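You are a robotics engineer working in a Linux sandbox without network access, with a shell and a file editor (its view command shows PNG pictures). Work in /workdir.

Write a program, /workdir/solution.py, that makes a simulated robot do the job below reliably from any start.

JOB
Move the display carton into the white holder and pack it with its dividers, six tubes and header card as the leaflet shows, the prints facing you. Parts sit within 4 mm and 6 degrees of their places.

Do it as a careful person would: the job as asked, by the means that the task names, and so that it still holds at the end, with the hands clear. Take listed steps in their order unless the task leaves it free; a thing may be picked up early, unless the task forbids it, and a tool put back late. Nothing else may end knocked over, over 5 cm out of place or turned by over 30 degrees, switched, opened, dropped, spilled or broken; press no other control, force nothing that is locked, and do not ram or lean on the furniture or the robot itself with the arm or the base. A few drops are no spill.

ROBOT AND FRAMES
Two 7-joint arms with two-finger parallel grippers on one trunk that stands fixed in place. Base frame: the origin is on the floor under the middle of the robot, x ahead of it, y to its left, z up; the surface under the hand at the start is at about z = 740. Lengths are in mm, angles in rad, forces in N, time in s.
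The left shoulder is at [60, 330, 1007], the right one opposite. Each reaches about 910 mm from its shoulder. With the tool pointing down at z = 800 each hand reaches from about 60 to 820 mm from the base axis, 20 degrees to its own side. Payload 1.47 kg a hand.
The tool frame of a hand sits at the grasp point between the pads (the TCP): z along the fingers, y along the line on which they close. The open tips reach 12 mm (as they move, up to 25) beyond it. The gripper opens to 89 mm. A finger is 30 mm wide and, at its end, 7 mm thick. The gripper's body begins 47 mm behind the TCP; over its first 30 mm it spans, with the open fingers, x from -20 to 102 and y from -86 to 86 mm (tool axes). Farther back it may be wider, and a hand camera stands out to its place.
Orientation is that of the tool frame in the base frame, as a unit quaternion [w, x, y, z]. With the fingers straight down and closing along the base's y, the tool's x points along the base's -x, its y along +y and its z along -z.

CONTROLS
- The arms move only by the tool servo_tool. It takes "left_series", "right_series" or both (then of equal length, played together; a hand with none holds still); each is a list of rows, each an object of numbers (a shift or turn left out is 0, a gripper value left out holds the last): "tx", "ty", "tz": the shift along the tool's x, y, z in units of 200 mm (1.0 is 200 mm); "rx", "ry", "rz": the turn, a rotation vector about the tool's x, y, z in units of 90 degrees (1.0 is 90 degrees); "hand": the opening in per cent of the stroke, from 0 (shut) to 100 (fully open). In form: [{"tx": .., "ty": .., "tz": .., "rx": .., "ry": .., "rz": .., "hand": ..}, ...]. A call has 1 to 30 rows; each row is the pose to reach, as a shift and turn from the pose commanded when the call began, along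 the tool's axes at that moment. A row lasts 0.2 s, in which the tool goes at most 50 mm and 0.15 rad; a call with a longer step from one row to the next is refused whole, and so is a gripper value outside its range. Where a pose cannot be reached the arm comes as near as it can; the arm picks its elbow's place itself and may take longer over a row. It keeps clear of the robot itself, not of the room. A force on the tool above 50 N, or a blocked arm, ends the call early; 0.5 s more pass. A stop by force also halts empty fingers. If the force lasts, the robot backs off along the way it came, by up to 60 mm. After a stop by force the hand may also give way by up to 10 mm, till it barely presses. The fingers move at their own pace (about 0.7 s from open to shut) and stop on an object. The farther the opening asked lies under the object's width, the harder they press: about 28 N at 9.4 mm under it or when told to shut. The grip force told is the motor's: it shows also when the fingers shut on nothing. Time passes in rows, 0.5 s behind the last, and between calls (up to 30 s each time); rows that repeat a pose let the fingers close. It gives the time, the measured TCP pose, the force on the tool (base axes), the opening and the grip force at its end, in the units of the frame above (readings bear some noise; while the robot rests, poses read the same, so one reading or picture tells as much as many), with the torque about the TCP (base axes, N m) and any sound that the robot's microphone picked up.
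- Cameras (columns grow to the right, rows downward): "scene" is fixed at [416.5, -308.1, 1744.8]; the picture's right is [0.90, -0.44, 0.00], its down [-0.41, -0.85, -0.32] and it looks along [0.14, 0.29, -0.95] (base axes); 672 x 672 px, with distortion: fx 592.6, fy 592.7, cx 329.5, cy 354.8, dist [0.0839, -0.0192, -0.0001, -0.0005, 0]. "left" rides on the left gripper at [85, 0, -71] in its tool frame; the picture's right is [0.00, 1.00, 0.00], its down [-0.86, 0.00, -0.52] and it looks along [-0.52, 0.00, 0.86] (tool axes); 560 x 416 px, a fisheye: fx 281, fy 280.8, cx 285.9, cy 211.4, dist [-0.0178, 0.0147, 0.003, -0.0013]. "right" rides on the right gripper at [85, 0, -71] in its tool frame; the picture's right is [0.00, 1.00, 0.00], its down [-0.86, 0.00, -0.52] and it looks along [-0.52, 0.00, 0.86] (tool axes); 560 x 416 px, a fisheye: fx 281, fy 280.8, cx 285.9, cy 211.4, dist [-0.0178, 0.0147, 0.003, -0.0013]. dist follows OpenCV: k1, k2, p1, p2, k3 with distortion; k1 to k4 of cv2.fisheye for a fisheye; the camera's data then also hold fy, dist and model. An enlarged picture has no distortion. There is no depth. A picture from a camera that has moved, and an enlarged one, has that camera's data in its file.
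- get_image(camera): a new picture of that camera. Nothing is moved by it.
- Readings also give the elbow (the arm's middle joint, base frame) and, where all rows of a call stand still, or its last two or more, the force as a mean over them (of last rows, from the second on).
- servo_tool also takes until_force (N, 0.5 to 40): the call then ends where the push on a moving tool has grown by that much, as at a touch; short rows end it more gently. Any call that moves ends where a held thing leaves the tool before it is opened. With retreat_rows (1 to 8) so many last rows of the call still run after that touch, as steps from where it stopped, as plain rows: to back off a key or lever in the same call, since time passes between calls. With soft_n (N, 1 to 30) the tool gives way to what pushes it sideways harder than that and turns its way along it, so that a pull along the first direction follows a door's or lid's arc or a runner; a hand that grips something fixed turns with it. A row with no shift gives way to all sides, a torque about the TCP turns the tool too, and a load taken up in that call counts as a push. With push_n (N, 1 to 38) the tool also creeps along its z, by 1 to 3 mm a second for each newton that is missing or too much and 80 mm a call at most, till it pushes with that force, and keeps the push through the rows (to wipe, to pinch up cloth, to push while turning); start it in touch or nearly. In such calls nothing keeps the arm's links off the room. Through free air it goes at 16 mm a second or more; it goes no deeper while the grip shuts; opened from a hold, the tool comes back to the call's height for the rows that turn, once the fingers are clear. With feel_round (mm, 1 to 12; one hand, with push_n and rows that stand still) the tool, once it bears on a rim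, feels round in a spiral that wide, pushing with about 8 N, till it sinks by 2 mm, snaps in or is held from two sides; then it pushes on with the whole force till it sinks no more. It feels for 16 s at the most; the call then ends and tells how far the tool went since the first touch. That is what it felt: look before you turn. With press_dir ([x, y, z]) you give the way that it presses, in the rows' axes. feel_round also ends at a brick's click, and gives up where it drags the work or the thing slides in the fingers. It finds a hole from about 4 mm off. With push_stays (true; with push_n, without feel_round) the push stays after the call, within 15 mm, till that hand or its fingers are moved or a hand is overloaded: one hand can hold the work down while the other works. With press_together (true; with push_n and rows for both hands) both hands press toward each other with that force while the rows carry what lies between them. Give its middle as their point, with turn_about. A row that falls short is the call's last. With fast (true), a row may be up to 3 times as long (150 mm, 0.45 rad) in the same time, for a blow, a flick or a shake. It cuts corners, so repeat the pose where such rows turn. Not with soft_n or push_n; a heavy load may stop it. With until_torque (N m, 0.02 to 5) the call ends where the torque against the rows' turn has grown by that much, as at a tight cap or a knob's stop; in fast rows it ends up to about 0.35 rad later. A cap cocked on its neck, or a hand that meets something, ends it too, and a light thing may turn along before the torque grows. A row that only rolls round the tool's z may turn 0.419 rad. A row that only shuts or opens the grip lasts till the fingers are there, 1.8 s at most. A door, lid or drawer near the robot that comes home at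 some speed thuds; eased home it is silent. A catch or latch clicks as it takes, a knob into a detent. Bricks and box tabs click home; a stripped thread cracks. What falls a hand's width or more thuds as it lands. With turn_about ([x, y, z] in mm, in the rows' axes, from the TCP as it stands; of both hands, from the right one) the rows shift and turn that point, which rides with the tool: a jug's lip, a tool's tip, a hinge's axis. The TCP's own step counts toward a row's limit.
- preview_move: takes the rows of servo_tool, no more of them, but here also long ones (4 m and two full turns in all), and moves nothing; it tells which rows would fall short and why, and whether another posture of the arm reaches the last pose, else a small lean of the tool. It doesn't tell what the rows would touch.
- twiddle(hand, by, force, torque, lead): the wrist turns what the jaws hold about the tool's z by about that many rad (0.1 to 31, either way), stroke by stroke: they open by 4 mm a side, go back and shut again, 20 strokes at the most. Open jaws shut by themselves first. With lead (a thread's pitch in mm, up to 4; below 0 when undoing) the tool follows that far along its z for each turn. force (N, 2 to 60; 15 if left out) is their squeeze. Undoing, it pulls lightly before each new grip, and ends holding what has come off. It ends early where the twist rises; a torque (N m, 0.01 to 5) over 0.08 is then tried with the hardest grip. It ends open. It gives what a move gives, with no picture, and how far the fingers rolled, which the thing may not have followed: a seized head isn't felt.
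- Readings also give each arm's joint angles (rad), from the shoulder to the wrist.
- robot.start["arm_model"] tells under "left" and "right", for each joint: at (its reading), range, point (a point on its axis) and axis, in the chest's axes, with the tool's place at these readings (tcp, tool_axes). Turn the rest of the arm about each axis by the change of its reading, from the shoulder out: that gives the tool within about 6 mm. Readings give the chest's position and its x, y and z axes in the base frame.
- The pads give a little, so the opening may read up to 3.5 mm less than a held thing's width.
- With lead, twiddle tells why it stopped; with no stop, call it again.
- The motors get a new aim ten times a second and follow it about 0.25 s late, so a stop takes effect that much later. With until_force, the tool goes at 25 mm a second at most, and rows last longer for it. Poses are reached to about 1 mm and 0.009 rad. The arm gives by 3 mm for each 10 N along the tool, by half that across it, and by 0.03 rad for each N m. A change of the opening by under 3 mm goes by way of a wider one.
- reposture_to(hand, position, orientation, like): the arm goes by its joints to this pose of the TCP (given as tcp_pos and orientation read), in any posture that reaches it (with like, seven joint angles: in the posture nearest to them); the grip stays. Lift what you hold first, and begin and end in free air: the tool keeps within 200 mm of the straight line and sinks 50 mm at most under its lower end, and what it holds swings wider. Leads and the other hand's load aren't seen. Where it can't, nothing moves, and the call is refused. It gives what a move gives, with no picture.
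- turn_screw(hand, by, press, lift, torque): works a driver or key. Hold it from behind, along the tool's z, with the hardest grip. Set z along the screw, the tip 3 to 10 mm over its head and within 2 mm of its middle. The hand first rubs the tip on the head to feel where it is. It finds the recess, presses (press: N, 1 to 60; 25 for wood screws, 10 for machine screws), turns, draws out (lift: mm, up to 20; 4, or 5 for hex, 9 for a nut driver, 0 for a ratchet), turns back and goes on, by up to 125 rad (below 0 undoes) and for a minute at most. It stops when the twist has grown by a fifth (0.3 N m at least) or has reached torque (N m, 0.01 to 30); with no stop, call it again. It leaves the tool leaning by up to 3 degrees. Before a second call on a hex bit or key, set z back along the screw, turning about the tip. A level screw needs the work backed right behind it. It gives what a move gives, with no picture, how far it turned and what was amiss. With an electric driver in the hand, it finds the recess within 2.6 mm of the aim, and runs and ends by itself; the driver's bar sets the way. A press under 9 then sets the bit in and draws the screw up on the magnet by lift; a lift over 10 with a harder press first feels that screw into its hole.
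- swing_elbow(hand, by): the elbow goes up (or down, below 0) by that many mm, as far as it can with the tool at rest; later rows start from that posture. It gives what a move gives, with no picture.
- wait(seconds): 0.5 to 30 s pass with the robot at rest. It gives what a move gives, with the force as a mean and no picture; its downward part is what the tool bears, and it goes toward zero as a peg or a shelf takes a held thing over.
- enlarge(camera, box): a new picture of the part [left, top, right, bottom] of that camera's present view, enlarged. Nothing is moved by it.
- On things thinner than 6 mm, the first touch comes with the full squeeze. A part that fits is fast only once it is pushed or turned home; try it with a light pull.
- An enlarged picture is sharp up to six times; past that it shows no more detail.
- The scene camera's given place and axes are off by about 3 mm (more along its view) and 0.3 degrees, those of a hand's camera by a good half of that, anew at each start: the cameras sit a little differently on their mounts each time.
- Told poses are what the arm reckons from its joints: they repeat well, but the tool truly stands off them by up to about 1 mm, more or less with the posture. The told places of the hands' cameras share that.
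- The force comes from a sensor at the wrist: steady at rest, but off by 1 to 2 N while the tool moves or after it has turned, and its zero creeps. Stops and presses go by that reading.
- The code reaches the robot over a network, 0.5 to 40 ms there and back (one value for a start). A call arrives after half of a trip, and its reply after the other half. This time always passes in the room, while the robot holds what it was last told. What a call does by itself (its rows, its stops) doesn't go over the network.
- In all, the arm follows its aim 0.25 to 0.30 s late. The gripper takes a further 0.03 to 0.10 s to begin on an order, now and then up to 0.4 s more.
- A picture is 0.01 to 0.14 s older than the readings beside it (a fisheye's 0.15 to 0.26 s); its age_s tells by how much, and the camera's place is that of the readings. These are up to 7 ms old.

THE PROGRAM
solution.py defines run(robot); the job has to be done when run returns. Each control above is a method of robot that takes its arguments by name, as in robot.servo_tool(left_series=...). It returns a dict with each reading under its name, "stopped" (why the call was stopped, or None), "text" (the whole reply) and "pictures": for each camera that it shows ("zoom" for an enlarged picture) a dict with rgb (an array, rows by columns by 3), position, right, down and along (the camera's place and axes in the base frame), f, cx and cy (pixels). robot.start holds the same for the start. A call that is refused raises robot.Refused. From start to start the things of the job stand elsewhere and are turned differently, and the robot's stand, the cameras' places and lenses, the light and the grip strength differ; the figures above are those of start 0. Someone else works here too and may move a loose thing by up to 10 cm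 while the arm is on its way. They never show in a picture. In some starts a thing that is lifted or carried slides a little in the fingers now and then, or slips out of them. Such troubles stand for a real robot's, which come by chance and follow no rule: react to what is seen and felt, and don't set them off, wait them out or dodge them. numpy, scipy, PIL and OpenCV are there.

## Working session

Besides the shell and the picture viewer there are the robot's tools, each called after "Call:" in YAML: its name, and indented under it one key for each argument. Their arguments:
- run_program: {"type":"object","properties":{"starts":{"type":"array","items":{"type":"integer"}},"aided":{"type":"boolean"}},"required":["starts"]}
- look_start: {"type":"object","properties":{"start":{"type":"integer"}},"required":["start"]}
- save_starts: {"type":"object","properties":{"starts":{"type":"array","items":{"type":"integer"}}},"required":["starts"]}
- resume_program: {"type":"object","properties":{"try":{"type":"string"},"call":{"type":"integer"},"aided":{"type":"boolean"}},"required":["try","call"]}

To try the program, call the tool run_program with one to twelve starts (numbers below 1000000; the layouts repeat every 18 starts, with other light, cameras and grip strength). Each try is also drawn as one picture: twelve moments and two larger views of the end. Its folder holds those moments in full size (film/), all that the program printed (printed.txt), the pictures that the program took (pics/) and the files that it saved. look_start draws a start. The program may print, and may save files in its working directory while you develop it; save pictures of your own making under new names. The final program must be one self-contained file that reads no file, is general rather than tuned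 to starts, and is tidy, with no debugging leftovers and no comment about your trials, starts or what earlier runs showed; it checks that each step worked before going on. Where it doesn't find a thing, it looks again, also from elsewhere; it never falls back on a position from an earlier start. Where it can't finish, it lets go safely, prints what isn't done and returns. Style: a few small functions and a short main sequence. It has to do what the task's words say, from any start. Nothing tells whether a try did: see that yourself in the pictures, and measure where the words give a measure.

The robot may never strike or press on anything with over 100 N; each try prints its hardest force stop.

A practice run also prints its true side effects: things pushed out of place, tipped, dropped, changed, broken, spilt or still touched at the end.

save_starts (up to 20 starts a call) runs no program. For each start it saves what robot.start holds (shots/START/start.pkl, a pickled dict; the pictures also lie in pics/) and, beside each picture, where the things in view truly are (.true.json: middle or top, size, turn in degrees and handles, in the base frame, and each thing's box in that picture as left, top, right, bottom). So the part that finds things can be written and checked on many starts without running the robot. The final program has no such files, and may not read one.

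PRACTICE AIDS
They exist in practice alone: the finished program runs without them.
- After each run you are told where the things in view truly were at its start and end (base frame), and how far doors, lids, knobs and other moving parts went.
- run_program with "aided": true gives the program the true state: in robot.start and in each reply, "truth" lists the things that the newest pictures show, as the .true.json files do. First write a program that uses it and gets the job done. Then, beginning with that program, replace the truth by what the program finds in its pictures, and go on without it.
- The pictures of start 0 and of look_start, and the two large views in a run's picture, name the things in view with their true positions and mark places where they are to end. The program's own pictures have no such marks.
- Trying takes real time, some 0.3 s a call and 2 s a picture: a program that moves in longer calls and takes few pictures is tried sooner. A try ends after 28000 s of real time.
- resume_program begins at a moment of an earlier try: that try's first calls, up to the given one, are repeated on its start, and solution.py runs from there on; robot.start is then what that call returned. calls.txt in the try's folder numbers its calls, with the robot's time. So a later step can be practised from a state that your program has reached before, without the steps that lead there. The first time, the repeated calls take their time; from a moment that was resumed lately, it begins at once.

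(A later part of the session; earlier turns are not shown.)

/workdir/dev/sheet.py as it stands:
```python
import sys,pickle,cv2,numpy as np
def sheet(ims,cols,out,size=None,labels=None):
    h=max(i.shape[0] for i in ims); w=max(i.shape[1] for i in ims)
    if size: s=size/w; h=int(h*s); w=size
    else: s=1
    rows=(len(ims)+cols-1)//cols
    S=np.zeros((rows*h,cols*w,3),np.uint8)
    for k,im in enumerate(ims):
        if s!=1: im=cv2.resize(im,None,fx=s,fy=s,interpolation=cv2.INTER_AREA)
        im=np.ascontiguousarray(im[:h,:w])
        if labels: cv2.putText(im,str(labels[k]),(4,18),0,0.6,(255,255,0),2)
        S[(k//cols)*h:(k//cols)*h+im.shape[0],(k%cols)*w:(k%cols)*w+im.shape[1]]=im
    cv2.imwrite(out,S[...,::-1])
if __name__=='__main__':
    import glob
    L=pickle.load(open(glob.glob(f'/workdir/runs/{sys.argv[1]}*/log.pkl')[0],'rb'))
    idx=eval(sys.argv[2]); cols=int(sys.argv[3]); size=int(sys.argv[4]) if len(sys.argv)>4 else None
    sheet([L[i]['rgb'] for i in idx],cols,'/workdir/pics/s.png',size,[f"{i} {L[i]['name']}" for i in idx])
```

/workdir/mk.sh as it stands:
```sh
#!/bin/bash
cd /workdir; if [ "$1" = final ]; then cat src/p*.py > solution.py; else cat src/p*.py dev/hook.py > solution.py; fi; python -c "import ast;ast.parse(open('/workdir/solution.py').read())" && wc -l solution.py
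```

```bash
cd /workdir; cat src/p2_vision.py
```

```text
# ---------------------------------------------------------------- seeing

# Mean and spread of log brightness, log red/green and log blue/green, against the bench's.
TONES = {
    GREY: ((-0.07, 0, 0), (0.14, 0.018, 0.02)),
    WHITE: ((0.35, 0.015, -0.025), (0.1, 0.02, 0.025)),
    BLACK: ((-1.6, 0.01, 0), (0.4, 0.05, 0.05)),
    BROWN: ((-0.55, 0.31, -0.44), (0.4, 0.09, 0.12)),
    CREAM: ((0.15, 0.07, -0.16), (0.2, 0.035, 0.045)),
    PINK: ((0.03, 0.26, -0.02), (0.22, 0.08, 0.035)),
    RED: ((-0.65, 0.7, 0.01), (0.3, 0.2, 0.07)),
    MINT: ((0.02, -0.13, -0.17), (0.22, 0.045, 0.045)),
    GREEN: ((-0.78, -0.4, -0.27), (0.3, 0.17, 0.08)),
}


def tones(rgb):
    red, green, blue = cv2.split(np.log(cv2.GaussianBlur(rgb.astype(np.float32), (0, 0), 0.7) + 12))
    return np.dstack([(red + green + blue) / 3, red - green, blue - green])


def bench_tone(rgb):
    """The commonest grey of a wide picture."""
    pixels = tones(rgb)[::4, ::4].reshape(-1, 3)
    pixels = pixels[(pixels[:, 0] > 4.2) & (norm(pixels[:, 1:], axis=1) < 0.2)]
    tone = np.median(pixels, 0)
    for _ in range(5):
        tone = pixels[norm((pixels - tone) / (0.25, 0.06, 0.06), axis=1) < 1].mean(0)
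    return tone


class View(Body):
    """A hand camera's picture. Its pose is the tool's; `mount` is the camera's error on the hand."""

    def __init__(self, picture, tool, mount, grey, robot_bodies):
        super().__init__(None, tool, "view")
        axes = [picture[axis] for axis in ("right", "down", "along")]
        self.on_tool = inv(tool) @ frame(picture["position"], axes)
        self.mount, self.grey, self.robot_bodies = mount, grey, robot_bodies
        self.rgb = picture["rgb"]
        self.focal = np.array([picture["f"], picture.get("fy", picture["f"])])
        self.centre = np.array([picture["cx"], picture["cy"]])
        self.bend = picture["dist"] if picture.get("model") == "fisheye" else None

    @property
    def camera(self):
        return self.pose @ self.mount.pose @ self.on_tool

    @property
    def eye(self):
        return self.camera[:3, 3]

    def radius_at(self, angle):
        if self.bend is None:
            return np.tan(np.minimum(angle, 1.5))
        return angle * np.polyval([*self.bend[::-1], 1], angle * angle)

    def project(self, points):
        seen = carried(inv(self.camera), points)
        off = np.hypot(seen[..., :1], seen[..., 1:2]) + 1e-9
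        radius = self.radius_at(np.arctan2(off, seen[..., 2:]))
        return self.centre + self.focal * seen[..., :2] * (radius / off)

    def inside(self, pixels):
        ok = ((pixels > 2) & (pixels < np.array(self.rgb.shape[1::-1]) - 3)).all(-1)
        return ok if self.bend is None else ok & (norm(pixels - self.centre, axis=-1) < 285)

    @cached_property
    def membership(self):
        """For each colour, how likely each pixel is to show it."""
        tone = (tones(self.rgb) - self.grey).astype(np.float32)
        odds = np.zeros((PAPER + 1, *tone.shape[:2]), np.float32)
        for colour, (mean, spread) in TONES.items():
            distance = (((tone - np.float32(mean)) / np.float32(spread)) ** 2).sum(2)
            odds[colour] = (1 + distance / 8) ** -5.5 / np.prod(spread)
        shares = odds / (odds.sum(0) + 0.5)
        shares[PAPER] = shares[[WHITE, CREAM, BROWN]].sum(0)
        return shares

    def render(self, solids):
        """For each pixel: range and number of the solid that it should show, and how well it does."""
        height, width = self.rgb.shape[:2]
        grid = np.dstack(np.meshgrid(np.arange(width), np.arange(height)))
        flat = (grid[::2, ::2].reshape(-1, 2) + 0.5 - self.centre) / self.focal
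        angles = np.linspace(0, 1.45, 400)
        angle = np.interp(norm(flat, axis=1), self.radius_at(angles), angles)
        rays = np.c_[unit(flat) * np.sin(angle)[:, None], np.cos(angle)] @ self.camera[:3, :3].T
        depth, _, solid = solids.cast(self.eye, rays)
        index = (grid[..., 1] // 2) * ((width + 1) // 2) + grid[..., 0] // 2
        expected = np.take_along_axis(self.membership, solids.colours[solid][index][None], 0)[0]
        return depth[index] * self.inside(grid), solid[index], expected

    def evidence(self, others):
        """How much better each colour explains each pixel than the others do, and their range."""
        depth, _, expected = self.render(Solids(others + self.robot_bodies))
        gain = self.membership - expected
        gain[ANY] = 0
        return gain, depth

    def match_edges(self, body, others, reach):
        """The body's visible edge points, and where the picture has an edge within reach of each."""
        points, directions = body.shape.edges
        placed, directions = carried(body.pose, points), directions @ body.pose[:3, :3].T
        sight = placed - self.eye
        distance, aside = norm(sight, axis=1), 0.1 * unit(np.cross(sight, directions))
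        solids = Solids([body] + others + [b for b in self.robot_bodies if b is not body])
        depth, normal, solid = zip(*[solids.cast(self.eye, unit(sight + s * aside))
                                     for s in (1, -1)])
        colour = solids.colours[np.array(solid)]
        distinct = ((abs(depth[0] - depth[1]) > 3) | (colour[0] != colour[1])
                    | ((normal[0] * normal[1]).sum(1) < 0.6))
        distinct &= (colour[0] != BLACK) | (colour[1] != BLACK)
        distinct &= (colour[0] != ANY) & (colour[1] != ANY)
        pixels = self.project(placed)
        along = unit(self.project(placed + directions) - pixels)
        keep = (distinct & (np.maximum(*depth) > distance - 0.5) & self.inside(pixels)
                & (np.minimum(*depth) > distance - 8))
        points, pixels, along = points[keep], pixels[keep], along[keep]
        across, scale = along[:, ::-1] * (-1, 1), self.focal[0] / np.median(distance)
        shift, strength = self.steepest(pixels, along, across, max(2, reach * scale))
        return Match(self, body, points, pixels + shift[:, None] * across, across, strength, scale)

    def steepest(self, pixels, along, across, reach):
        if not len(pixels):
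            return np.zeros(0), np.zeros(0)
        smooth = cv2.GaussianBlur(self.rgb.astype(np.float32), (0, 0), 0.8)
        offsets = np.arange(-np.ceil(reach) - 1, np.ceil(reach) + 1.1, 0.5)
        lines = pixels[:, None] + offsets[:, None] * across[:, None]
        profile = sum(cv2.remap(smooth, np.float32(lines + k * along[:, None]), None,
                                cv2.INTER_LINEAR, borderMode=cv2.BORDER_REPLICATE)
                      for k in (-1.5, 0, 1.5)) / 3
        slope = norm(profile[:, 2:] - profile[:, :-2], axis=2)
        before, here, after, offsets = slope[:, :-2], slope[:, 1:-1], slope[:, 2:], offsets[2:-2]
        merit = ((here >= before) & (here > after)) * np.sqrt(here) * np.exp(-(offsets / reach) ** 2)
        best = np.arange(len(pixels)), merit.argmax(1)
        shift = 0.25 * (before - after)[best] / np.minimum((before - 2 * here + after)[best], -1e-6)
        strength = np.clip((here[best] - 3) / 10, 0, 1) * (merit[best] > 0)
        return offsets[best[1]] + np.clip(shift, -0.5, 0.5), strength


class Match(namedtuple("Match", "view body points targets across strength scale")):
    def misses(self):
        """How far (px) the body's edge points lie from the edges that were found for them."""
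        pixels = self.view.project(carried(self.body.pose, self.points))
        return ((pixels - self.targets) * self.across).sum(1)


def fit_edges(bodies, views, others, free, reach=2.5):
    """Shifts and turns all in `free` ({body: spread in its own axes}) till the bodies' edges
    meet those in the views. Returns the share of the first body's edge points that then do."""
    starts, steps = [item.pose for item in free], np.zeros(6 * len(free))

    def misses(steps):
        for (item, spread), start, step in zip(free.items(), starts, steps.reshape(-1, 6)):
            item.pose = start @ nudged(np.eye(4), step * spread, item.pivot)
        return np.hstack([match.misses() for match in matches])

    for window in np.geomspace(reach, 0.8, 4):
        matches = [view.match_edges(body, [b for b in others + bodies if b is not body], window)
                   for view in views for body in bodies]
        strength = np.hstack([match.strength for match in matches])
        tolerance = np.hstack([np.full(len(m.points), max(0.4, window * m.scale / 4))
                               for m in matches])
        miss, change = misses(steps), np.zeros(len(steps))
        slopes = np.transpose([(misses(steps + 0.01 * e) - miss) / 0.01 for e in np.eye(len(steps))])
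        for _ in range(8):
            weight = 0.3 * strength / (1 + ((miss + slopes @ change) / tolerance) ** 2)
            weighted = slopes.T * weight
            change = -np.linalg.solve(weighted @ slopes + np.eye(len(steps)), weighted @ miss + steps)
        steps = steps + change
        miss = misses(steps)
    first = np.hstack([np.full(len(m.points), m.body is bodies[0]) for m in matches])
    return np.sum((abs(miss) < 2 * tolerance) & (strength > 0) & first) / (first.sum() + 10)


def agreement(bodies, views):
    """For each body: how well its pixels show its colours (0 to 1), and how much of it is seen."""
    total = np.zeros((2, len(bodies)))
    for view in views:
        solids = Solids(bodies + view.robot_bodies)
        depth, solid, expected = view.render(solids)
        seen = (depth > 0) & (solid >= 0)
        owner = np.searchsorted(solids.firsts, solid[seen], "right") - 1
        area = (depth[seen] / view.focal[0]) ** 2
        total += [np.bincount(owner, w, len(solids.bodies))[:len(bodies)]
                  for w in (area * expected[seen], area)]
    return {body: (good / (area + 20), area) for body, good, area in zip(bodies, *total)}


def colour_scores(shape, poses, views, evidence, count):
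    """For each pose: the colour evidence summed over the shape's image."""
    points, normals, colours = (array[:count] for array in shape.surface)
    placed, score = carried(poses, points), 0
    facing = normals @ np.swapaxes(poses[:, :3, :3], 1, 2)
    for view, (gain, depth) in zip(views, evidence):
        sight = view.eye - placed
        distance = np.sqrt(np.einsum("nmc,nmc->nm", sight, sight))
        last = np.array(depth.shape[::-1]) - 1
        column, row = np.moveaxis(np.clip(view.project(placed) + 0.5, 0, last).astype(int), 2, 0)
        weight = np.einsum("nmc,nmc->nm", sight, facing).clip(0) / distance ** 3
        weight *= distance.mean() ** 2 / count * (distance < depth[row, column] + 4)
        score = score + (weight * gain[colours, row, column]).sum(1)
    return score


def search(body, starts, spread, views, others):
    """Moves the body to the pose, bred from `starts`, that suits the views' colours best."""
    evidence = [view.evidence(others) for view in views]
    poses = np.array(starts)
    rounds = [(60, 200, 1), (100, 80, 0.7), (200, 40, 0.5), (300, 16, 0.3), (600, 8, 0.18),
              (1200, 4, 0.1), (1600, 2, 0.06)]
    for count, keep, share in rounds:
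        score = colour_scores(body.shape, poses, views, evidence, count)
        best = poses[np.argsort(-score)]
        cells = np.round(carried(best, body.pivot)[:, 0] / (spread[0] * share))
        best = best[np.sort(np.unique(cells, axis=0, return_index=True)[1])[:keep]]
        parents = best[np.arange(150000 // count) % len(best)]
        steps = RANDOM.normal(size=(len(parents), 6)) * spread * share
        poses = np.vstack([best, nudged(parents, steps * (RANDOM.random(steps.shape) < 0.7),
                                        body.pivot)])
    body.pose = poses[colour_scores(body.shape, poses, views, evidence, 2500).argmax()]
```

```bash
cd /workdir; cat src/p3_arm.py src/p4_plan.py
```

```text
# ---------------------------------------------------------------- the arms

class Mishap(Exception):
    """A step did not go as planned."""


def limb(*joints):
    """A solid round some (point, radius) pairs."""
    ball = unit(np.vstack([box(*[(-1, 1)] * 3), np.eye(3), -np.eye(3)]))
    return Shape((ANY, [np.vstack([point + radius * ball for point, radius in joints])]))


class Arm:
    """One arm with its gripper and camera."""

    def __init__(self, robot, side):
        self.robot, self.side, self.readings = robot, side, robot.start
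        self.sign = 1 if side == "left" else -1
        model = robot.start["arm_model"][side]
        chest = frame(robot.start["chest position"], robot.start["chest axes"])
        self.rest, self.limits = np.array(model["at"]), np.transpose(model["range"])
        self.points = carried(chest, np.array(model["point"]))
        self.axes = unit(model["axis"] @ chest[:3, :3].T)
        self.tool_at_rest = chest @ frame(model["tcp"], model["tool_axes"])
        low, high = carried(self.tool_at_rest, np.array([(0, 0, -205), (0, 0, -265)]))
        self.forearm = limb((self.points[3], 68), (self.points[5], 58))
        self.wrist = limb((self.points[5], 58), (low, 52), (high, 52))
        self.mount, self.grey = Body(None, np.eye(4)), None
        self.lens = View(robot.start["pictures"][side], self.tool, self.mount, None, [])

    @property
    def tool(self):
        w, x, y, z = self.readings[f"{self.side}_orientation"]
        return frame(self.readings[f"{self.side}_tcp_pos"],
                     Rotation.from_quat([x, y, z, w]).as_matrix().T)

    @property
    def joints(self):
        return np.array(self.readings[f"{self.side}_joint angles"])

    @property
    def gap(self):
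        return max(0, self.readings[f"{self.side}_finger_gap"])

    @property
    def holds(self):
        return self.gap > 0.8 and self.readings[f"{self.side}_grip_force"] > 8

    def links(self, joints):
        """How far each link stands from its place in the arm's model."""
        steps = np.tile(np.eye(4), (7, 1, 1))
        steps[:, :3, :3] = Rotation.from_rotvec(self.axes * (joints - self.rest)[:, None]).as_matrix()
        steps[:, :3, 3] = self.points - np.einsum("kij,kj->ki", steps[:, :3, :3], self.points)
        return np.array(list(accumulate(steps, np.matmul)))

    def tool_at(self, joints):
        return self.links(joints)[-1] @ self.tool_at_rest

    def solve(self, target, guess=None):
        """Joints that put the tool there, elbow up and with room to spare; None where there are none."""
        wrist = target[:3, 3] - 247 * target[:3, 2] - self.points[0]
        if norm(wrist) > 725:
            return None
        if guess is None:
            guess = np.array([-self.sign * np.arctan2(wrist[1], wrist[0]), 0.2, 0, 1.4, 0, 1.2, 0])
            x, y, _ = target[:3, 0] @ self.tool_at(guess)[:3, :3]
            guess[6] = -self.sign * np.arctan2(y, x)
            joints = self.converge(target, guess)
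            joints[6] = (joints[6] + np.pi) % (2 * np.pi) - np.pi
        else:
            joints = self.converge(target, guess.copy())
        within = (joints > self.limits[0] + 0.12) & (joints < self.limits[1] - 0.12)
        return joints if within.all() and joints[3] > 0.58 and joints[5] > 0.2 else None

    def converge(self, target, joints):
        free = [0, 1, 3, 4, 5, 6]
        for _ in range(30):
            links = self.links(joints)
            tool = links[-1] @ self.tool_at_rest
            error = np.r_[target[:3, 3] - tool[:3, 3], 300 * turn_between(tool, target)]
            if abs(error).max() < 0.3:
                return joints
            axes = np.einsum("kij,kj->ki", links[:, :3, :3], self.axes)
            levers = tool[:3, 3] - carried(links, self.points[:, None])[:, 0]
            slopes = np.hstack([np.cross(axes, levers), 300 * axes])[free]
            step = np.linalg.solve(slopes @ slopes.T + 100 * np.eye(6), slopes @ error)
            joints[free] += step * min(1, 0.4 / abs(step).max())
        return joints * np.nan

    def bodies(self, joints=None, gap=None, tool=None):
        """Gripper, forearm and wrist: as they stand, or as they would at these joints."""
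        if joints is None:
            joints, gap, tool = self.joints, self.gap, self.tool
        links = self.links(joints)
        tool = links[-1] @ self.tool_at_rest if tool is None else tool
        return [Body(gripper_shape(round(gap)), tool), Body(self.forearm, links[3]),
                Body(self.wrist, links[5])]

    def climb(self, joints, height):
        """Waypoints up to that height: straight up as far as the arm reaches, then by the shoulder."""
        rungs = [joints]
        for _ in range(8):
            tool = self.tool_at(rungs[-1])
            step = min(55, height - tool[2, 3])
            if step > 10:
                straight = self.solve(lifted(tool, step), rungs[-1])
                rungs.append(rungs[-1] - np.eye(7)[1] * step / 600 if straight is None else straight)
        return rungs[:2] + rungs[2:][-1:]

    def route(self, end, obstacles, load):
        """The lowest way to these joints that keeps the arm and its load well off the obstacles."""
        solids, in_hand = Solids(obstacles), load and inv(self.tool) @ load.pose
        routes = []
        for height in (0, 900, 950, 1000, 1050, 1100, 1170):
            corners = self.climb(self.joints, height) + self.climb(end, height)[::-1]
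            gaps = []
            for a, b in zip(corners, corners[1:]):
                count = int(norm((b - a) * (700, 700, 500, 500, 300, 300, 130)) / 18) + 1
                for joints in np.linspace(a, b, count + 1)[1:]:
                    moving = self.bodies(joints, self.gap)
                    moving += [Body(load.shape, moving[0].pose @ in_hand)] if load else []
                    gaps.append(solids.gaps(Solids(moving)).min())
            crowding = np.sum(np.maximum(0, 30 - np.array(gaps)) ** 2) + 1e5 * (min(gaps) < 2)
            routes.append((crowding + 30 * len(routes), corners))
            if min(cost for cost, _ in routes) < 30 * len(routes):
                break
        cost, corners = min(routes, key=lambda route: route[0])
        if cost > 1e5:
            raise Mishap("no clear way")
        return corners

    def call(self, control, **arguments):
        try:
            reply = getattr(self.robot, control)(**arguments)
        except self.robot.Refused as refusal:
            raise Mishap(str(refusal)) from refusal
        self.readings = {**self.readings, **reply}
        if reply["stopped"] and "until_force" not in arguments:
            raise Mishap(reply["stopped"])
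        return reply

    def travel(self, target, obstacles, load=None):
        """Goes through free air to a tool pose."""
        end = self.solve(target)
        if end is None:
            raise Mishap("out of reach")
        if abs(end - self.joints).max() < 0.06 and norm((target - self.tool)[:3, 3]) < 3:
            return
        corners = self.route(end, obstacles, load)
        stops = [joints for a, b in zip(corners, corners[1:])
                 for joints in np.linspace(a, b, int(abs(b - a)[:6].max() / 0.9) + 2)[1:]]
        for joints in stops:
            tool = target if joints is stops[-1] else self.tool_at(joints)
            x, y, z, w = Rotation.from_matrix(tool[:3, :3]).as_quat().tolist()
            self.call("reposture_to", hand=self.side, position=tool[:3, 3].tolist(),
                      orientation=[w, x, y, z], like=joints.tolist())

    def slide(self, target, step=20, touch=None):
        """Goes straight to a tool pose, by `step` mm a row; with `touch` (N), till it meets something."""
        change = inv(self.tool) @ target
        shift, turn = change[:3, 3], turn_between(np.eye(4), change)
        count = min(30, int(max(norm(shift) / step, norm(turn) / 0.06)) + 1)
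        rows = np.outer(np.arange(1, count + 1) / count, np.r_[shift / 200, turn * 2 / np.pi])
        rows = [dict(zip(("tx", "ty", "tz", "rx", "ry", "rz"), row)) for row in rows.tolist()]
        self.call("servo_tool", **{f"{self.side}_series": rows},
                  **({"until_force": touch} if touch else {}))

    def open_to(self, gap):
        if abs(gap - self.gap) > 3 or gap == 0:
            self.call("servo_tool", **{f"{self.side}_series": [{"hand": min(100, gap / 0.888)}] * 2})

    def look(self, robot_bodies, focus=None, radius=0):
        """A wide view, or an enlarged one round a point; None if the camera does not face it."""
        if focus is None:
            picture = self.call("get_image", camera=self.side)["pictures"][self.side]
            self.grey = bench_tone(picture["rgb"]) if self.grey is None else self.grey
        else:
            self.lens.pose = self.tool
            middle, size = self.lens.project(focus)[0], np.array(self.lens.rgb.shape[1::-1])
            if not self.lens.inside(middle):
                return None
            half = np.clip(self.lens.focal[0] * radius / norm(focus - self.lens.eye), 40, 170)
            middle = np.clip(middle, half, size - 1 - half)
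            corners = np.r_[middle - half, middle + half].astype(int).tolist()
            picture = self.call("enlarge", camera=self.side, box=corners)["pictures"]["zoom"]
        return View(picture, self.tool, self.mount, self.grey, robot_bodies)

    def station(self, eye, focus, upside_down):
        """The tool pose that puts the camera at `eye`, looking at `focus` (y counts to its own side)."""
        eye, focus = (np.array([x, self.sign * y - 50, z]) for x, y, z in (eye, focus))
        sight = unit(focus - eye)
        bearing, slant = np.degrees([np.arctan2(sight[1], sight[0]), np.arccos(-sight[2])])
        turn = (pose(rx=180, rz=bearing + 180) @ pose(ry=31.2 - slant) if upside_down
                else pose(rx=180, rz=bearing) @ pose(ry=31.2 + slant))
        return pose(eye) @ turn @ pose(-LENS)


# ---------------------------------------------------------------- grips and plans

Grip = namedtuple("Grip", "cost taken held width opening rise")
Plan = namedtuple("Plan", "cost arm part grip target blockers")
HOVER = 76


def signed(*values):
    return sorted({sign * value for value in values for sign in (1, -1)})


def grips(points, width, depths, openings, leans, rolls=(0,), heading=90, rise=HOVER, cost=0):
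    """Tool poses in a part's frame, with the fingertips `depth` beyond one of the points.
    A roll only serves the taking: once it is free, the part settles flat between the pads."""
    result = []
    for point, depth, opening, lean, roll, flip in product(points, depths, openings, leans, rolls,
                                                           (0, 180)):
        above = pose(point, rx=180, rz=heading + flip)
        back = pose(ry=lean) @ pose((0, 0, depth - fingertip(width)))
        awkward = (cost + (0.02 * lean ** 2 if heading else 0) + 0.3 * roll ** 2
                   + 0.2 * abs(point[1] - points[0][1]) * (points[0][1] == 0) - 3 * depth)
        result.append(Grip(awkward, above @ pose(rx=roll) @ back, above @ back, width, opening, rise))
    return result


GRIPS = {
    "carton": grips([(42.4, y, 46) for y in (0, 30, -30)], 10, [8], [36], signed(0, 12, 24, 36)),
    "divider": grips([(0, 0, 41)], 3, [7], [11], signed(0, 10, 20, 30), signed(0, 3, 6, 9)),
    "short": grips([(0, y, 42.5) for y in (21, -21)], 3, [5.5], [14], signed(0, 8, 16, 24)),
    "card": grips([(0, y, 161) for y in (0, 40, -40)], 2, [8], [20], signed(0, 15, 30, 45),
                  signed(0, 4, 8, 12, 16), rise=36),
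    "tube": grips([(0, 0, 104)], 10, [14], [36, 28], signed(0, 10, 20, 30, 40))
    + grips([(0, 0, 38), (0, 0, 50)], 33, [1, 7], [58], [55, 62, 70, 76], heading=0,
            rise=105, cost=20)
    + grips([(0, 0, 42)], 33, [1, 6], [58], signed(97, 112, 127), heading=0, cost=30),
}


def grips_for(name):
    return GRIPS["short" if name == "short divider" else name.split()[-1]]


def rate(arm, tool, rise, grip, part, solids, movable):
    """What it costs to take or leave a part with the tool there, and the tubes in the way of it."""
    joints = arm.solve(tool) if tool[2, 2] < -0.2 else None
    above = None if joints is None else arm.solve(lifted(tool, rise), joints)
    if above is None:
        return np.inf, []
    sweep = [Body(body.shape, lifted(body.pose, height))
             for body in arm.bodies(joints, grip.opening, tool) for height in np.linspace(0, rise, 3)]
    gaps = solids.gaps(Solids(sweep + [Body(gripper_shape(grip.width), tool)]))
    own = Solids([part]).gaps(Solids(sweep))[0]
    loose = np.array([body in movable for body in solids.bodies])
    if min(own, gaps[~loose].min()) < 1.2:
        return np.inf, []
    blockers = [body for body, gap in zip(solids.bodies, gaps) if gap < 5 and body in movable]
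    crowding = np.sum(np.maximum(0, 14 - np.maximum(0, np.r_[gaps, own])) ** 2)
    stretch = max(0, 1.1 - above[3]) ** 2
    return 0.3 * crowding + 120 * stretch + 2 * abs(joints[6]) + 200 * len(blockers), blockers


def best_plan(arm, part, targets, obstacles, movable, bound=np.inf):
    """The cheapest way, if under the bound, for one arm to bring a part to one of (cost, pose)."""
    solids, best = Solids(obstacles), None
    takes = []
    for grip in grips_for(part.name):
        cost, blockers = rate(arm, part.pose @ grip.taken, grip.rise, grip, part, solids, movable)
        takes.append((cost + grip.cost, grip, blockers))
    for cost, grip, blockers in sorted(takes, key=lambda take: take[0]):
        for extra, target in targets:
            if cost + extra >= bound:
                break
            placed = Body(part.shape, target)
            more, others = rate(arm, target @ grip.held, max(HOVER, grip.rise), grip, placed, solids,
                                movable)
            if cost + extra + more < bound:
                bound = cost + extra + more
                best = Plan(bound, arm, part, grip, target, blockers + others)
    return best
```

```bash
cd /workdir; cat src/p5_job.py
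```

```text
# ---------------------------------------------------------------- the job

Seat = namedtuple("Seat", "name pose")
TUBES = ("cream tube", "green tube", "pink tube")
SEATS = [Seat("carton", pose((0, 0, 6))), Seat("long divider", pose((-2, 0, 3))),
         *[Seat("short divider", pose((-2, y, 3), rz=90)) for y in (24.5, -24.5)],
         *[Seat(name, pose((x, y, 3))) for x in (18.5, -22.5) for name, y in zip(TUBES, (49, 0, -49))],
         Seat("header card", pose((43, 0, 3)))]
FIXTURES = ("parcel", "parcel", "leaflet", "tray", "holder", "rack")
INVENTORY = (*FIXTURES, "carton", "header card", "long divider", "short divider", "short divider",
             *TUBES[::-1] * 2)
RACK_SLOTS = {"header card": [pose((52, 0, 6), ry=1)], "long divider": [pose((0, 0, 6))],
              "short divider": [pose((-52, y, 6)) for y in (46, -46)]}
UPRIGHT = [pose()]
LYING = [pose((0, 0, 16), ry=97.5) @ pose(rz=side) for side in (0, 180)]

# Camera stations: eye, focus, and whether the camera is behind the hand.
OVERHEAD = (530, 250, 1280), (560, 250, 740), False
PERCH = (320, 400, 1150), (560, 130, 740), True
ELSEWHERE = [((420, 170, 1120), (640, 170, 740), False), ((620, 480, 1120), (600, 200, 740), True)]

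# A guess: starting poses, the ways in which they may be off, and how widely to search round them.
Guess = namedtuple("Guess", "starts play spread")
FREE, LEVEL = np.ones(6), np.array([1, 1, 0.01, 0.01, 0.01, 0.6])
RESTING = np.array([1, 1, 0.5, 0.5, 0.5, 1.2])


def distance(a, b, pivot):
    """How far (mm) and by how much of a turn two poses of a part differ."""
    return norm((a - b)[:3] @ np.r_[pivot, 1]), np.degrees(norm(turn_between(a, b)))


def strewn(rests, xs, ys, turn, count):
    steps = RANDOM.uniform([xs[0], ys[0], BENCH_TOP, 0, 0, -turn],
                           [xs[1], ys[1], BENCH_TOP, 0, 0, turn], (count, 6))
    return nudged(np.array(rests)[np.arange(count) % len(rests)], steps, np.zeros(3))


class Job:
    """What is known of the things on the bench, and the steps that move them."""

    def __init__(self, robot):
        self.arms = [Arm(robot, side) for side in ("left", "right")]
        self.things, self.packed = [], {}

    def named(self, name):
        return [thing for thing in self.things if thing.name == name]

    def others(self, *these):
        return [thing for thing in self.things if thing not in these]

    def loose(self, *names):
        return [thing for thing in self.things if thing.name in names
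                and thing not in self.packed.values()]

    def partner(self, arm):
        return self.arms[arm is self.arms[0]]

    def travel(self, arm, target, load=None):
        arm.travel(target, [BENCH] + self.others(load) + self.partner(arm).bodies(), load)

    # ------------------------------------------------------------ looking

    def look(self, focus=None, radius=0):
        robot_bodies = [body for arm in self.arms for body in arm.bodies()]
        return [view for arm in self.arms if (view := arm.look(robot_bodies, focus, radius))]

    def look_from(self, station):
        for arm in sorted(self.arms, key=lambda arm: arm.tool[2, 3]):
            self.travel(arm, arm.station(*station))
        return self.look()

    def calibrate_on_fingers(self, arm):
        arm.open_to(53)
        gripper = Body(gripper_shape(arm.gap), arm.tool)
        view = arm.look([gripper], carried(arm.tool, np.array([0, 0, 5]))[0], 55)
        fit_edges([gripper], [view], [], {arm.mount: np.array([2, 2, 2, 0.01, 0.01, 0.01])}, 4)

    def calibrate_on_fixtures(self, views):
        fixtures = self.named("holder") + self.named("rack")
        views = views + self.look(fixtures[0].middle, 200)
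        free = {fixture: 3 * LEVEL for fixture in fixtures}
        free.update({arm.mount: 0.25 * FREE for arm in self.arms})
        fit_edges(fixtures, views, self.others(*fixtures), free, 5)

    def quality(self, thing, views, play):
        """Fits a thing by its edges; tells how well its edges and colours then suit the views."""
        reach = 16 if thing.name == "leaflet" else 4
        share = fit_edges([thing], views, self.others(thing), {thing: 0.75 * reach * play}, reach)
        return share + agreement([thing] + self.others(thing), views)[thing][0]

    def locate(self, thing, views, guesses, decoys=()):
        """Tries guesses till one suits the views well, and keeps the best. Tells whether it will do."""
        trials = []
        for starts, play, spread in guesses:
            if spread:
                search(thing, starts, spread * play, views, [*self.others(thing), *decoys])
                starts = [thing.pose] + [thing.pose @ pose(rz=180)] * (thing.name == "carton")
            for thing.pose in starts:
                trials.append((self.quality(thing, views, play), thing.pose))
            if max(quality for quality, _ in trials) > 1.6:
                break
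        quality, thing.pose = max(trials, key=lambda trial: trial[0])
        return quality > (0.6 if thing.name in FIXTURES else 1.0)

    def confirm(self, thing, views, play=FREE):
        """Measures a thing that should be near its known pose."""
        return self.locate(thing, views, [Guess([thing.pose], play, 0), Guess([thing.pose], FREE, 8)])

    def guesses(self, name):
        """Where and how a thing of that name may stand."""
        if name in FIXTURES:
            xs = (820, 1050) if name in ("leaflet", "parcel") else (400, 850)
            return [Guess(strewn(UPRIGHT, xs, (-750, 650), 20, 8000), LEVEL, 25)]
        x, y = self.named("holder")[0].pose[:2, 3]
        bench = (x - 380, x + 260), (y - 620, y + 620), 180, 20000
        if name in RACK_SLOTS:
            slots = [self.named("rack")[0].pose @ slot for slot in RACK_SLOTS[name]]
            return [Guess([slot], LEVEL, 0) for slot in slots
                    if all(norm((slot - card.pose)[:3, 3]) > 40 for card in self.named(name))]
        if name == "carton":
            return [Guess(strewn(UPRIGHT, *bench), LEVEL, 30)]
        return [Guess(strewn(UPRIGHT * 2 + LYING, *bench), RESTING, 18)]

    def take_stock(self, views, names=INVENTORY):
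        """Looks in the views for all that is not known. Tells whether nothing is missing now."""
        for number, name in enumerate(names):
            decoys = []
            while len(self.named(name)) <= names[:number].count(name) and len(decoys) < 3:
                thing = Body(SHAPES[name], np.eye(4), name)
                found = self.locate(thing, views, self.guesses(name), decoys)
                (self.things if found else decoys).append(thing)
        return all(len(self.named(name)) == names.count(name) for name in names)

    def forget_moved(self, views):
        """Forgets the loose things that the views do not show where they were."""
        seen = agreement(self.things, views)
        gone = [thing for thing in self.loose(*(seat.name for seat in SEATS))
                if seen[thing][1] > 1000 and seen[thing][0] < 0.3]
        self.things = self.others(*gone)
        return gone

    def find_all(self, views, names=INVENTORY):
        """Takes stock, with more views from elsewhere as long as something is missing."""
        for station in ELSEWHERE:
            if self.take_stock(views, names):
                return True
            views += self.look_from(station)
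        return self.take_stock(views, names)

    def first_survey(self):
        views = self.look_from(OVERHEAD)
        for arm in self.arms:
            self.calibrate_on_fingers(arm)
            arm.open_to(88)
        views += self.look_from(PERCH)
        self.find_all(views, FIXTURES)
        if not (self.named("holder") and self.named("rack")):
            raise Mishap("the holder or the rack is not to be seen")
        self.find_all(views)
        self.calibrate_on_fixtures(views)
        for thing in self.others(*self.named("holder"), *self.named("rack")):
            play = RESTING if thing.name in TUBES else LEVEL
            self.locate(thing, views, [Guess([thing.pose], play, 20 * (thing.name in FIXTURES))])

    def survey(self):
        for arm in self.arms:
            arm.open_to(88) if arm.tool[2, 3] > 1000 else None
        views = self.look_from(OVERHEAD) + self.look_from(PERCH)
        self.forget_moved(views)
        self.find_all(views)

    def measure_at_holder(self, part):
        """Measures a part against the holder and the carton in it, if it is near them."""
        holder, carton = self.named("holder")[0], self.packed.get(0)
        if norm((part.middle - holder.middle)[:2]) > 120:
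            return self.confirm(part, self.look(part.middle, part.shape.radius + 30))
        views = self.look((part.middle + holder.middle) / 2, 140)
        anchors = [holder] + ([carton] if carton and carton is not part else [])
        before = anchors[-1].pose
        free = {view: np.array([0.7, 0.7, 0.7, 0.15, 0.15, 0.15]) for view in views}
        free.update({anchor: LEVEL for anchor in anchors[1:]})
        fit_edges(anchors, views, self.others(*anchors), free, 3)
        for inside in (p for number, p in self.packed.items() if number and p is not part):
            inside.pose = anchors[-1].pose @ inv(before) @ inside.pose
        return self.confirm(part, views)

    # ------------------------------------------------------------ planning

    def seat_poses(self, number):
        """The poses in which a part sits right in that seat."""
        seat, anchor = SEATS[number], self.packed[0] if number else self.named("holder")[0]
        turns = (0,) if seat.name in ("carton", "header card") else (0, 180)
        return [anchor.pose @ seat.pose @ pose(rz=turn) for turn in turns]

    def misfit(self, part, number):
        """How far a part is off that seat, as a share of the 4 mm and 6 degrees allowed."""
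        return min(max(np.divide(distance(part.pose, place, part.pivot), (4, 6)))
                   for place in self.seat_poses(number))

    def free_spots(self, tube, rests, turns):
        """(cost, pose) for a tube on the free bench before the holder, best first."""
        holder = self.named("holder")[0]
        solids, spots = Solids(self.others(tube)), []
        for x, y in product(range(-280, -130, 35), range(-400, 401, 40)):
            place = pose(carried(holder.pose, np.array([x, y, 0]))[0])
            room = solids.gaps(Solids([Body(tube.shape, place)])).min()
            cost = 0.01 * max(0, 130 - room) ** 2 + 0.05 * norm((place - holder.pose)[:2, 3])
            if room > (50 if rests is UPRIGHT else 90):
                spots.append((cost, place))
        return [(cost, place @ pose(rz=turn) @ rest @ pose((0, 0, -55 * (rests is LYING))))
                for cost, place in sorted(spots, key=lambda spot: spot[0])[:10]
                for turn in turns for rest in rests]

    def plan(self, parts, targets, keep=()):
        best = None
        for part, arm in product(parts, self.arms):
            partner = self.partner(arm)
            perched = partner.bodies(partner.solve(partner.station(*PERCH)), 88)
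            movable = [tube for tube in self.loose(*TUBES) if tube not in keep]
            best = best_plan(arm, part, targets, [BENCH] + self.others(part) + perched, movable,
                             best.cost if best else np.inf) or best
        return best

    def plan_aside(self, tube, keep=()):
        """Stands a tube on a free spot; failing that, lays it there with its crimp toward the robot."""
        plan = (self.plan([tube], self.free_spots(tube, UPRIGHT, range(0, 360, 45)), keep)
                or self.plan([tube], self.free_spots(tube, LYING, (150, 180, 210)), keep))
        if plan and plan.blockers:
            return self.plan_aside(plan.blockers[0], (*keep, tube))
        return plan

    def next_move(self, number):
        """The move that fills a seat, or else the one that makes way for that."""
        places, parts = self.seat_poses(number), self.loose(SEATS[number].name)
        parts = [part for part in parts if norm((part.middle - places[0][:3, 3])[:2]) < 20] or parts
        plan = self.plan(parts, [(0, place) for place in places])
        room = Solids([Body(SHAPES[SEATS[number].name], places[0])])
        in_way = [tube for tube in self.loose(*TUBES) if tube not in parts
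                  and room.gaps(Solids([tube]))[0] < 20]
        for tube in in_way + (plan.blockers if plan else self.loose(*TUBES) and parts):
            if tube.name in TUBES and (aside := self.plan_aside(tube)):
                return aside, None
        if plan is None or in_way or plan.blockers:
            raise Mishap(f"no way to get at the {SEATS[number].name}")
        return plan, number

    # ------------------------------------------------------------ handling

    def approach(self, plan):
        """Brings the open hand over the part and looks again. Tells whether the plan still holds."""
        arm, part, grip = plan.arm, plan.part, plan.grip
        partner, planned = self.partner(arm), part.pose
        self.travel(partner, partner.station(*PERCH))
        partner.open_to(88)
        arm.open_to(grip.opening)
        self.travel(arm, lifted(planned @ grip.taken, grip.rise))
        views = self.look()
        play = FREE if part.name in TUBES else LEVEL
        if not self.confirm(part, self.look(part.middle, part.shape.radius + 30), play):
            self.things.remove(part)
        if self.forget_moved(views) or part not in self.things:
            if not self.take_stock(views):
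                self.survey()
            return False
        return max(distance(planned, part.pose, part.pivot)) < 7

    def take(self, plan):
        arm, part, grip = plan.arm, plan.part, plan.grip
        tool = part.pose @ grip.taken
        arm.slide(lifted(tool, grip.rise - 10))
        arm.slide(tool, step=4, touch=5)
        if norm((arm.tool - tool)[:3, 3]) > 4:
            raise Mishap(f"the hand did not get down to the {part.name}")
        arm.open_to(0)
        if not arm.holds or abs(arm.gap - grip.width) > 7:
            arm.open_to(grip.opening)
            raise Mishap(f"the fingers missed the {part.name}")
        arm.slide(lifted(arm.tool, grip.rise), step=8)
        part.pose = arm.tool @ inv(grip.held)

    def line_up(self, arm, part, aim):
        """Moves the held part to just above its aim, measuring how it really lies in the hand."""
        for _ in range(4):
            if not arm.holds:
                raise Mishap(f"the {part.name} slipped out")
            seen = self.measure_at_holder(part)
            in_hand, above = inv(arm.tool) @ part.pose, lifted(aim(), HOVER)
            off = max(distance(part.pose, above, np.zeros(3)))
            arm.slide(above @ inv(in_hand), step=8)
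            part.pose = arm.tool @ in_hand
            if seen and off < 3:
                break

    def set_in(self, arm, part, grip, aim):
        """Carries the held part to its aim and lets go of it once it is down. Tells whether it is."""
        in_hand = inv(arm.tool) @ part.pose
        self.travel(arm, lifted(aim(), HOVER) @ grip.held, part)
        for _ in range(3):
            part.pose = arm.tool @ in_hand
            self.line_up(arm, part, aim)
            in_hand = inv(arm.tool) @ part.pose
            arm.slide(lifted(aim(), -2) @ inv(in_hand), step=2.5, touch=5 if part.name in TUBES else 10)
            part.pose = arm.tool @ in_hand
            short = (part.pose - aim())[2, 3]
            if short < 3.5 and arm.holds:
                arm.open_to(grip.opening)
            arm.slide(lifted(arm.tool, max(HOVER, grip.rise) - short), step=8)
            if short < 3.5:
                return True
        part.pose = arm.tool @ in_hand
        return False

    def move(self, plan, number):
        """Carries out a plan; `number` is the seat that it is to fill, if any."""
        if not self.approach(plan):
            return
        arm, part, origin = plan.arm, plan.part, plan.part.pose

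        def aim():
            places = [plan.target] if number is None else self.seat_poses(number)
            return min(places, key=lambda place: norm(place - plan.target))

        self.take(plan)
        if not self.set_in(arm, part, plan.grip, aim):
            self.set_in(arm, part, plan.grip, lambda: origin)
        if not self.measure_at_holder(part):
            self.things.remove(part)
            self.survey()
        elif number is not None and self.misfit(part, number) < 0.75:
            self.packed[number] = part

    def let_go(self):
        """Sets down whatever is held and lifts the hands off the work."""
        for arm in self.arms:
            with suppress(Mishap):
                if arm.holds:
                    arm.slide(lifted(arm.tool, BENCH_TOP - arm.tool[2, 3]), step=5, touch=4)
                    arm.open_to(arm.gap + 16)
                if arm.tool[2, 3] < 950:
                    arm.slide(lifted(arm.tool, HOVER), step=8)

    def fill(self, number):
        """Fills one seat, starting afresh after each mishap. Tells whether it is filled."""
        shaken = False
        for _ in range(14):
            if number in self.packed:
                break
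            try:
                if shaken or not self.loose(SEATS[number].name):
                    self.survey()
                self.move(*self.next_move(number))
                shaken = False
            except Mishap as mishap:
                print(f"{SEATS[number].name}: {mishap}")
                self.let_go()
                shaken = True
        return number in self.packed

    def withdraw(self):
        self.let_go()
        with suppress(Mishap):
            self.look_from(PERCH)


def run(robot):
    job = Job(robot)
    try:
        job.first_survey()
        for number in range(len(SEATS)):
            if not job.fill(number):
                break
    except Mishap as mishap:
        print(mishap)
    job.withdraw()
    undone = [seat.name for number, seat in enumerate(SEATS) if number not in job.packed]
    print("Not done: " + ", ".join(undone) if undone else "The display is packed.")
```

```bash
cd /workdir; cat dev/hook.py; cat dev/lib.py; cat dev/t15.py dev/t17.py; ls runs
```

```text
# ======================= development harness
import pickle as _pk, time as _tm, traceback as _tb
_run = run
def run(robot):
    np.set_printoptions(precision=1, suppress=True, linewidth=200)
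    out = open("dbg.txt", "w"); S = dict(n=0, truth={}, t=0.0); snaps = []; calls = []
    def say(*a): print(f"[{S['n']} {S['t']:.0f}s]", *a, file=out, flush=True)
    class Proxy:
        start, Refused = robot.start, robot.Refused
        def __getattr__(self, name):
            def f(**kw):
                S["n"] += 1
                try: r = getattr(robot, name)(**kw)
                except robot.Refused as e:
                    say("REFUSED", name, e); raise
                S["t"] = r.get("time_s", S["t"])
                if r.get("truth") is not None and r.get("pictures"):
                    if S.get("tn", -9) < S["n"] - 1: S["truth"] = {}
                    S["tn"] = S["n"]
                    for t in r["truth"]: S["truth"][t["name"], tuple(t["centre"])] = t
                for p in (r.get("pictures") or {}).values(): p["n"] = S["n"]
                calls.append((name, kw, {k: v for k, v in r.items() if k != "pictures"}))
                if r["stopped"]: say("   stopped:", str(r["stopped"])[:150])
                for w in ("thud", "click", "crack"):
                    if w in r["text"]: say("   sound:", w)
                return r
            return f
    def yaw(T): return np.degrees(np.arctan2(-T[0, 1], T[1, 1]))
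    def tilt(T): return np.degrees(np.arccos(T[2, 2].clip(-1, 1)))
    def show(T): return f"{T[:3,3]} y{yaw(T):.1f} t{tilt(T):.1f}"
    def err(b):
        c = [t for t in S["truth"].values() if b.name.split()[-1] in t["name"].split() and (b.name.split()[0] in t["name"] or "tube" in b.name)]
        if not c: return ""
        t = min(c, key=lambda t: norm(t["centre"] - b.middle)); m = 360 if b.name == "carton" else 180
        return f"ERR{b.middle - t['centre']} y{(yaw(b.pose)-90-t['yaw']+m/2)%m-m/2:.1f} t{tilt(b.pose)-t['tilt']:.1f}"
    vi = View.__init__
    def vinit(self, picture, *a):
        vi(self, picture, *a); self.meta = {k: v for k, v in picture.items() if k != "rgb"}; self.tool0 = self.pose
    View.__init__ = vinit
    def vsnap(v): return dict(meta=v.meta, tool0=v.tool0, pose=v.pose, mount=v.mount.pose, grey=v.grey, rb=[(b.shape.colours, b.shape.corners, b.pose) for b in v.robot_bodies])
    def wrap(cls, name):
        old = getattr(cls, name)
        def deco(new): setattr(cls, name, lambda self, *a, **k: new(old, self, *a, **k))
        return deco
    Q = []
    @wrap(Job, "quality")
    def _(old, self, *a):
        q = old(self, *a); Q.append(round(float(q), 2)); return q
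    @wrap(Job, "locate")
    def _(old, self, thing, views, *a, **k):
        Q.clear(); before = thing.pose; r = old(self, thing, views, *a, **k)
        snaps.append(dict(n=S["n"], name=thing.name, before=before, after=thing.pose, others=[(b.name, b.pose) for b in self.others(thing)], views=[vsnap(v) for v in views], truth=list(S["truth"].values())))
        d = distance(before, thing.pose, thing.pivot)
        say(f"   see#{len(snaps)-1}", thing.name, "ok" if r else "FAIL", Q, show(thing.pose), f"moved {d[0]:.1f}/{d[1]:.1f}", err(thing)); return r
    @wrap(Job, "forget_moved")
    def _(old, self, views):
        seen = agreement(self.things, views); r = old(self, views)
        low = [(b.name, round(float(v[0]), 2), int(v[1])) for b, v in seen.items() if v[0] < 0.45 and v[1] > 300 and b.name not in FIXTURES]
        if low or r: say("   low", low, "GONE" if r else "", [b.name for b in r])
        return r
    @wrap(Job, "next_move")
    def _(old, self, number):
        t0 = _tm.process_time(); plan, k = r = old(self, number); A = plan.part.pose @ plan.grip.taken; B = plan.target @ plan.grip.held
        say(f"PLAN seat {number}->{k}", plan.arm.side, plan.part.name, f"cost {plan.cost:.0f} w{plan.grip.width} o{plan.grip.opening}", show(plan.part.pose), "->", show(plan.target), "toolz", A[:3, 2].round(2).tolist(), B[:3, 2].round(2).tolist(), f"cpu {_tm.process_time()-t0:.1f}"); return r
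    @wrap(Arm, "route")
    def _(old, self, *a):
        r = old(self, *a); say("   route", self.side, [int(self.tool_at(q)[2, 3]) for q in r]); return r
    @wrap(Arm, "slide")
    def _(old, self, target, *a, **k):
        r = old(self, target, *a, **k); d = distance(self.tool, target, np.zeros(3)); F = np.array(self.readings[self.side + "_wrist_force"])
        if k.get("touch") or d[0] > 2.5 or norm(F) > 6: say("   slide", k, "off", (self.tool - target)[:3, 3], f"{d[1]:.1f}", "F", F, "gap", self.gap)
        return r
    @wrap(Job, "misfit")
    def _(old, self, part, number):
        r = old(self, part, number); say(f"   misfit {number} {r:.2f}"); return r
    @wrap(Job, "survey")
    def _(old, self, *a): say("SURVEY"); return old(self, *a)
    @wrap(Job, "let_go")
    def _(old, self, *a): say("LET GO"); return old(self, *a)
    mi = Mishap.__init__
    def minit(self, *a): say("MISHAP", *a); mi(self, *a)
    Mishap.__init__ = minit
    t0 = _tm.time()
    try: _run(Proxy())
    except Exception: say(_tb.format_exc()); raise
    finally:
        say("END wall", round(_tm.time() - t0), "cpu", round(_tm.process_time()))
        _pk.dump(snaps, open("snaps.pkl", "wb")); _pk.dump(calls, open("calls.pkl", "wb"))
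import glob,json,pickle,time,sys
for f in sorted(glob.glob('/workdir/src/p*.py')): exec(compile(open(f).read(),f,'exec'))
from sheet import sheet
np.set_printoptions(precision=2,suppress=True,linewidth=170)
def L_(s): return pickle.load(open(sorted(glob.glob(f'/workdir/runs/00[789]_start{s}/log.pkl'))[-1],'rb'))
def mkviews(L,mounts=None):
    mounts=mounts or {h:Body(None,np.eye(4)) for h in ('left','right')}
    V=[];grey={}
    for p in L:
        if p['cam']=='scene': continue
        if p.get('model')=='fisheye' and p['cam'] not in grey: grey[p['cam']]=bench_tone(p['rgb'])
        rb=[Body(gripper_shape(round(g)),T) for g,T in zip(p['gap'],(p['TL'],p['TR']))]
        v=View(p,p['TL'] if p['cam']=='left' else p['TR'],mounts[p['cam']],grey[p['cam']],rb); v.tag=p['name']; v.cam=p['cam']; V.append(v)
    return V,mounts
def truths(L):
    out=[]
    for p in L:
        for t in p['truth'] or []:
            if not any(o['name']==t['name'] and norm(np.array(o['centre'])-t['centre'])<10 for o in out): out.append(t)
    return out
def overlay(v,bodies,others=(),scale=1,col=(0,255,0)):
    im=cv2.resize(v.rgb,None,fx=scale,fy=scale,interpolation=cv2.INTER_CUBIC)
    for b in bodies:
        m=v.match_edges(b,[o for o in list(bodies)+list(others) if o is not b],2)
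        for u in v.project(carried(b.pose,m.points)): cv2.circle(im,tuple(np.round(((u+.5)*scale-.5)*4).astype(int)),2,col,-1,cv2.LINE_AA,2)
    return im
PAL=np.array([(255,0,255),(128,128,128),(255,255,255),(0,0,0),(160,90,20),(240,220,150),(255,150,170),(200,0,40),(150,240,170),(0,110,40)],float)
def classim(v):
    m=v.membership[:10].copy(); m[0]=1-m.sum(0); return np.einsum('chw,ck->hwk',m,PAL).clip(0,255).astype(np.uint8)
def yaw_of(T): return np.degrees(np.arctan2(-T[0,1],T[1,1]))
def tilt_of(T): return np.degrees(np.arccos(T[2,2].clip(-1,1)))
def calib(L,V):
    for v,k in ((V[1],0),(V[3],1)):
        g=v.robot_bodies[k]; g.shape=gripper_shape(L[1]['gap'][k])
        fit_edges([g],[v],[],{v.mount:np.array([2,2,2,.01,.01,.01])},4)
def err(b,T):
    c=[t for t in T if b.name.split()[-1] in t['name'].split() and (b.name.split()[0] in t['name'] or 'tube' in b.name)]
    if not c: return f"({b.pose[0,3]:.0f},{b.pose[1,3]:.0f},{yaw_of(b.pose):.0f})"
    t=min(c,key=lambda t:norm(t['centre']-b.middle)); m=360 if b.name=='carton' else 180
    return f"[{norm(t['centre']-b.middle):.0f},{(yaw_of(b.pose)-90-t['yaw']+m/2)%m-m/2:.0f},{tilt_of(b.pose)-t['tilt']:.0f}]"
class Still:
    class Refused(Exception): pass
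    def __init__(s,k): s.start=pickle.load(open(f'/workdir/shots/{k%18}/start.pkl','rb'))
def loadW(s): return [Body(SHAPES[n],p,n) for n,p in pickle.load(open(f'/workdir/dev/W{s}.pkl','rb'))]
exec(open('lib.py').read())
for s in eval(sys.argv[1]):
    L=L_(s); V,M=mkviews(L); calib(L,V); T=truths(L); t0=time.time()
    job=Job(Still(s)); Q={}
    for a in job.arms: a.mount=M[a.side]
    q0=job.quality
    def q(th,*a):
        r=q0(th,*a); Q.setdefault(th,[]).append(round(float(r),2)); return r
    job.quality=q
    wide=[v for v in V if v.bend is not None]; it=iter([wide[:2],wide[2:],[],[],[],[]])
    job.look_from=lambda st: next(it); job.look=lambda *a: [V[6],V[8]]; job.calibrate_on_fingers=lambda a:None
    for a in job.arms: a.open_to=lambda g:None
    job.first_survey()
    print(s,round(time.time()-t0),' '.join(f"{'' if b in job.things else '!'}{b.name[:3]}{Q[b][-1]}{err(b,T)}" for b in Q),flush=True)
    pickle.dump([(b.name,b.pose) for b in job.things],open(f'/workdir/dev/W{s}.pkl','wb'))
exec(open('lib.py').read())
# offline planning dry run on surveyed worlds
for s in eval(sys.argv[1]):
    job=Job(Still(s)); job.things=loadW(s); t0=time.time(); o=[]
    class Fake(Exception): pass
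    for arm in job.arms:
        def call(control,arm=arm,**k):
            if control=='reposture_to':
                arm.readings={**arm.readings,arm.side+'_tcp_pos':k['position'],arm.side+'_orientation':k['orientation'],arm.side+'_joint angles':k['like']}
        arm.call=call
    def put(arm,T):
        q=arm.solve(T); x,y,z,w=Rotation.from_matrix(T[:3,:3]).as_quat()
        arm.call('reposture_to',position=T[:3,3],orientation=[w,x,y,z],like=q)
    def gap(arm,g): arm.readings={**arm.readings,arm.side+'_finger_gap':g}
    try:
        for st in (OVERHEAD,PERCH):
            for arm in sorted(job.arms,key=lambda a:a.tool[2,3]): job.travel(arm,arm.station(*st))
        for n in range(len(SEATS)):
            for _ in range(6):
                plan,k=job.next_move(n); arm,part,g=plan.arm,plan.part,plan.grip; pa=job.partner(arm)
                A=part.pose@g.taken; B=plan.target@g.held
                o.append(f"{arm.side[0].upper()}:{part.name[:3]}{'' if k is not None else '>up' if plan.target[2,2]>.9 else '>lie'}({plan.cost:.0f},{tilt_of(-A):.0f}/{tilt_of(-B):.0f})")
                job.travel(pa,pa.station(*PERCH)); gap(pa,88); gap(arm,g.opening)
                job.travel(arm,lifted(A,g.rise)); gap(arm,g.width); part.pose=arm.tool@inv(g.held)
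                job.travel(arm,lifted(B,HOVER),part); part.pose=plan.target; gap(arm,g.opening); put(arm,lifted(B,max(HOVER,g.rise)))
                if k is not None: job.packed[k]=part; break
    except Mishap as e: o.append('MISHAP '+str(e))
    print(s,round(time.time()-t0),' '.join(o),flush=True)
002_start6
003_start9
004_start9
006_start9
007_start9
008_start36
008_start37
008_start38
008_start39
008_start40
008_start41
008_start42
008_start43
008_start44
008_start45
008_start46
008_start47
009_start48
009_start49
009_start50
009_start51
009_start52
009_start53
```

```bash
cd /workdir; sed -i 's/cells = np.round(carried(best, body.pivot)\[:, 0\]/cells = np.round(carried(best, body.pivot[None])[:, 0]/' src/p2_vision.py; grep -n "body.pivot\[None\]" src/p2_vision.py; ./mk.sh
```

```text
217:        cells = np.round(carried(best, body.pivot[None])[:, 0] / (spread[0] * share))
1245 solution.py
```

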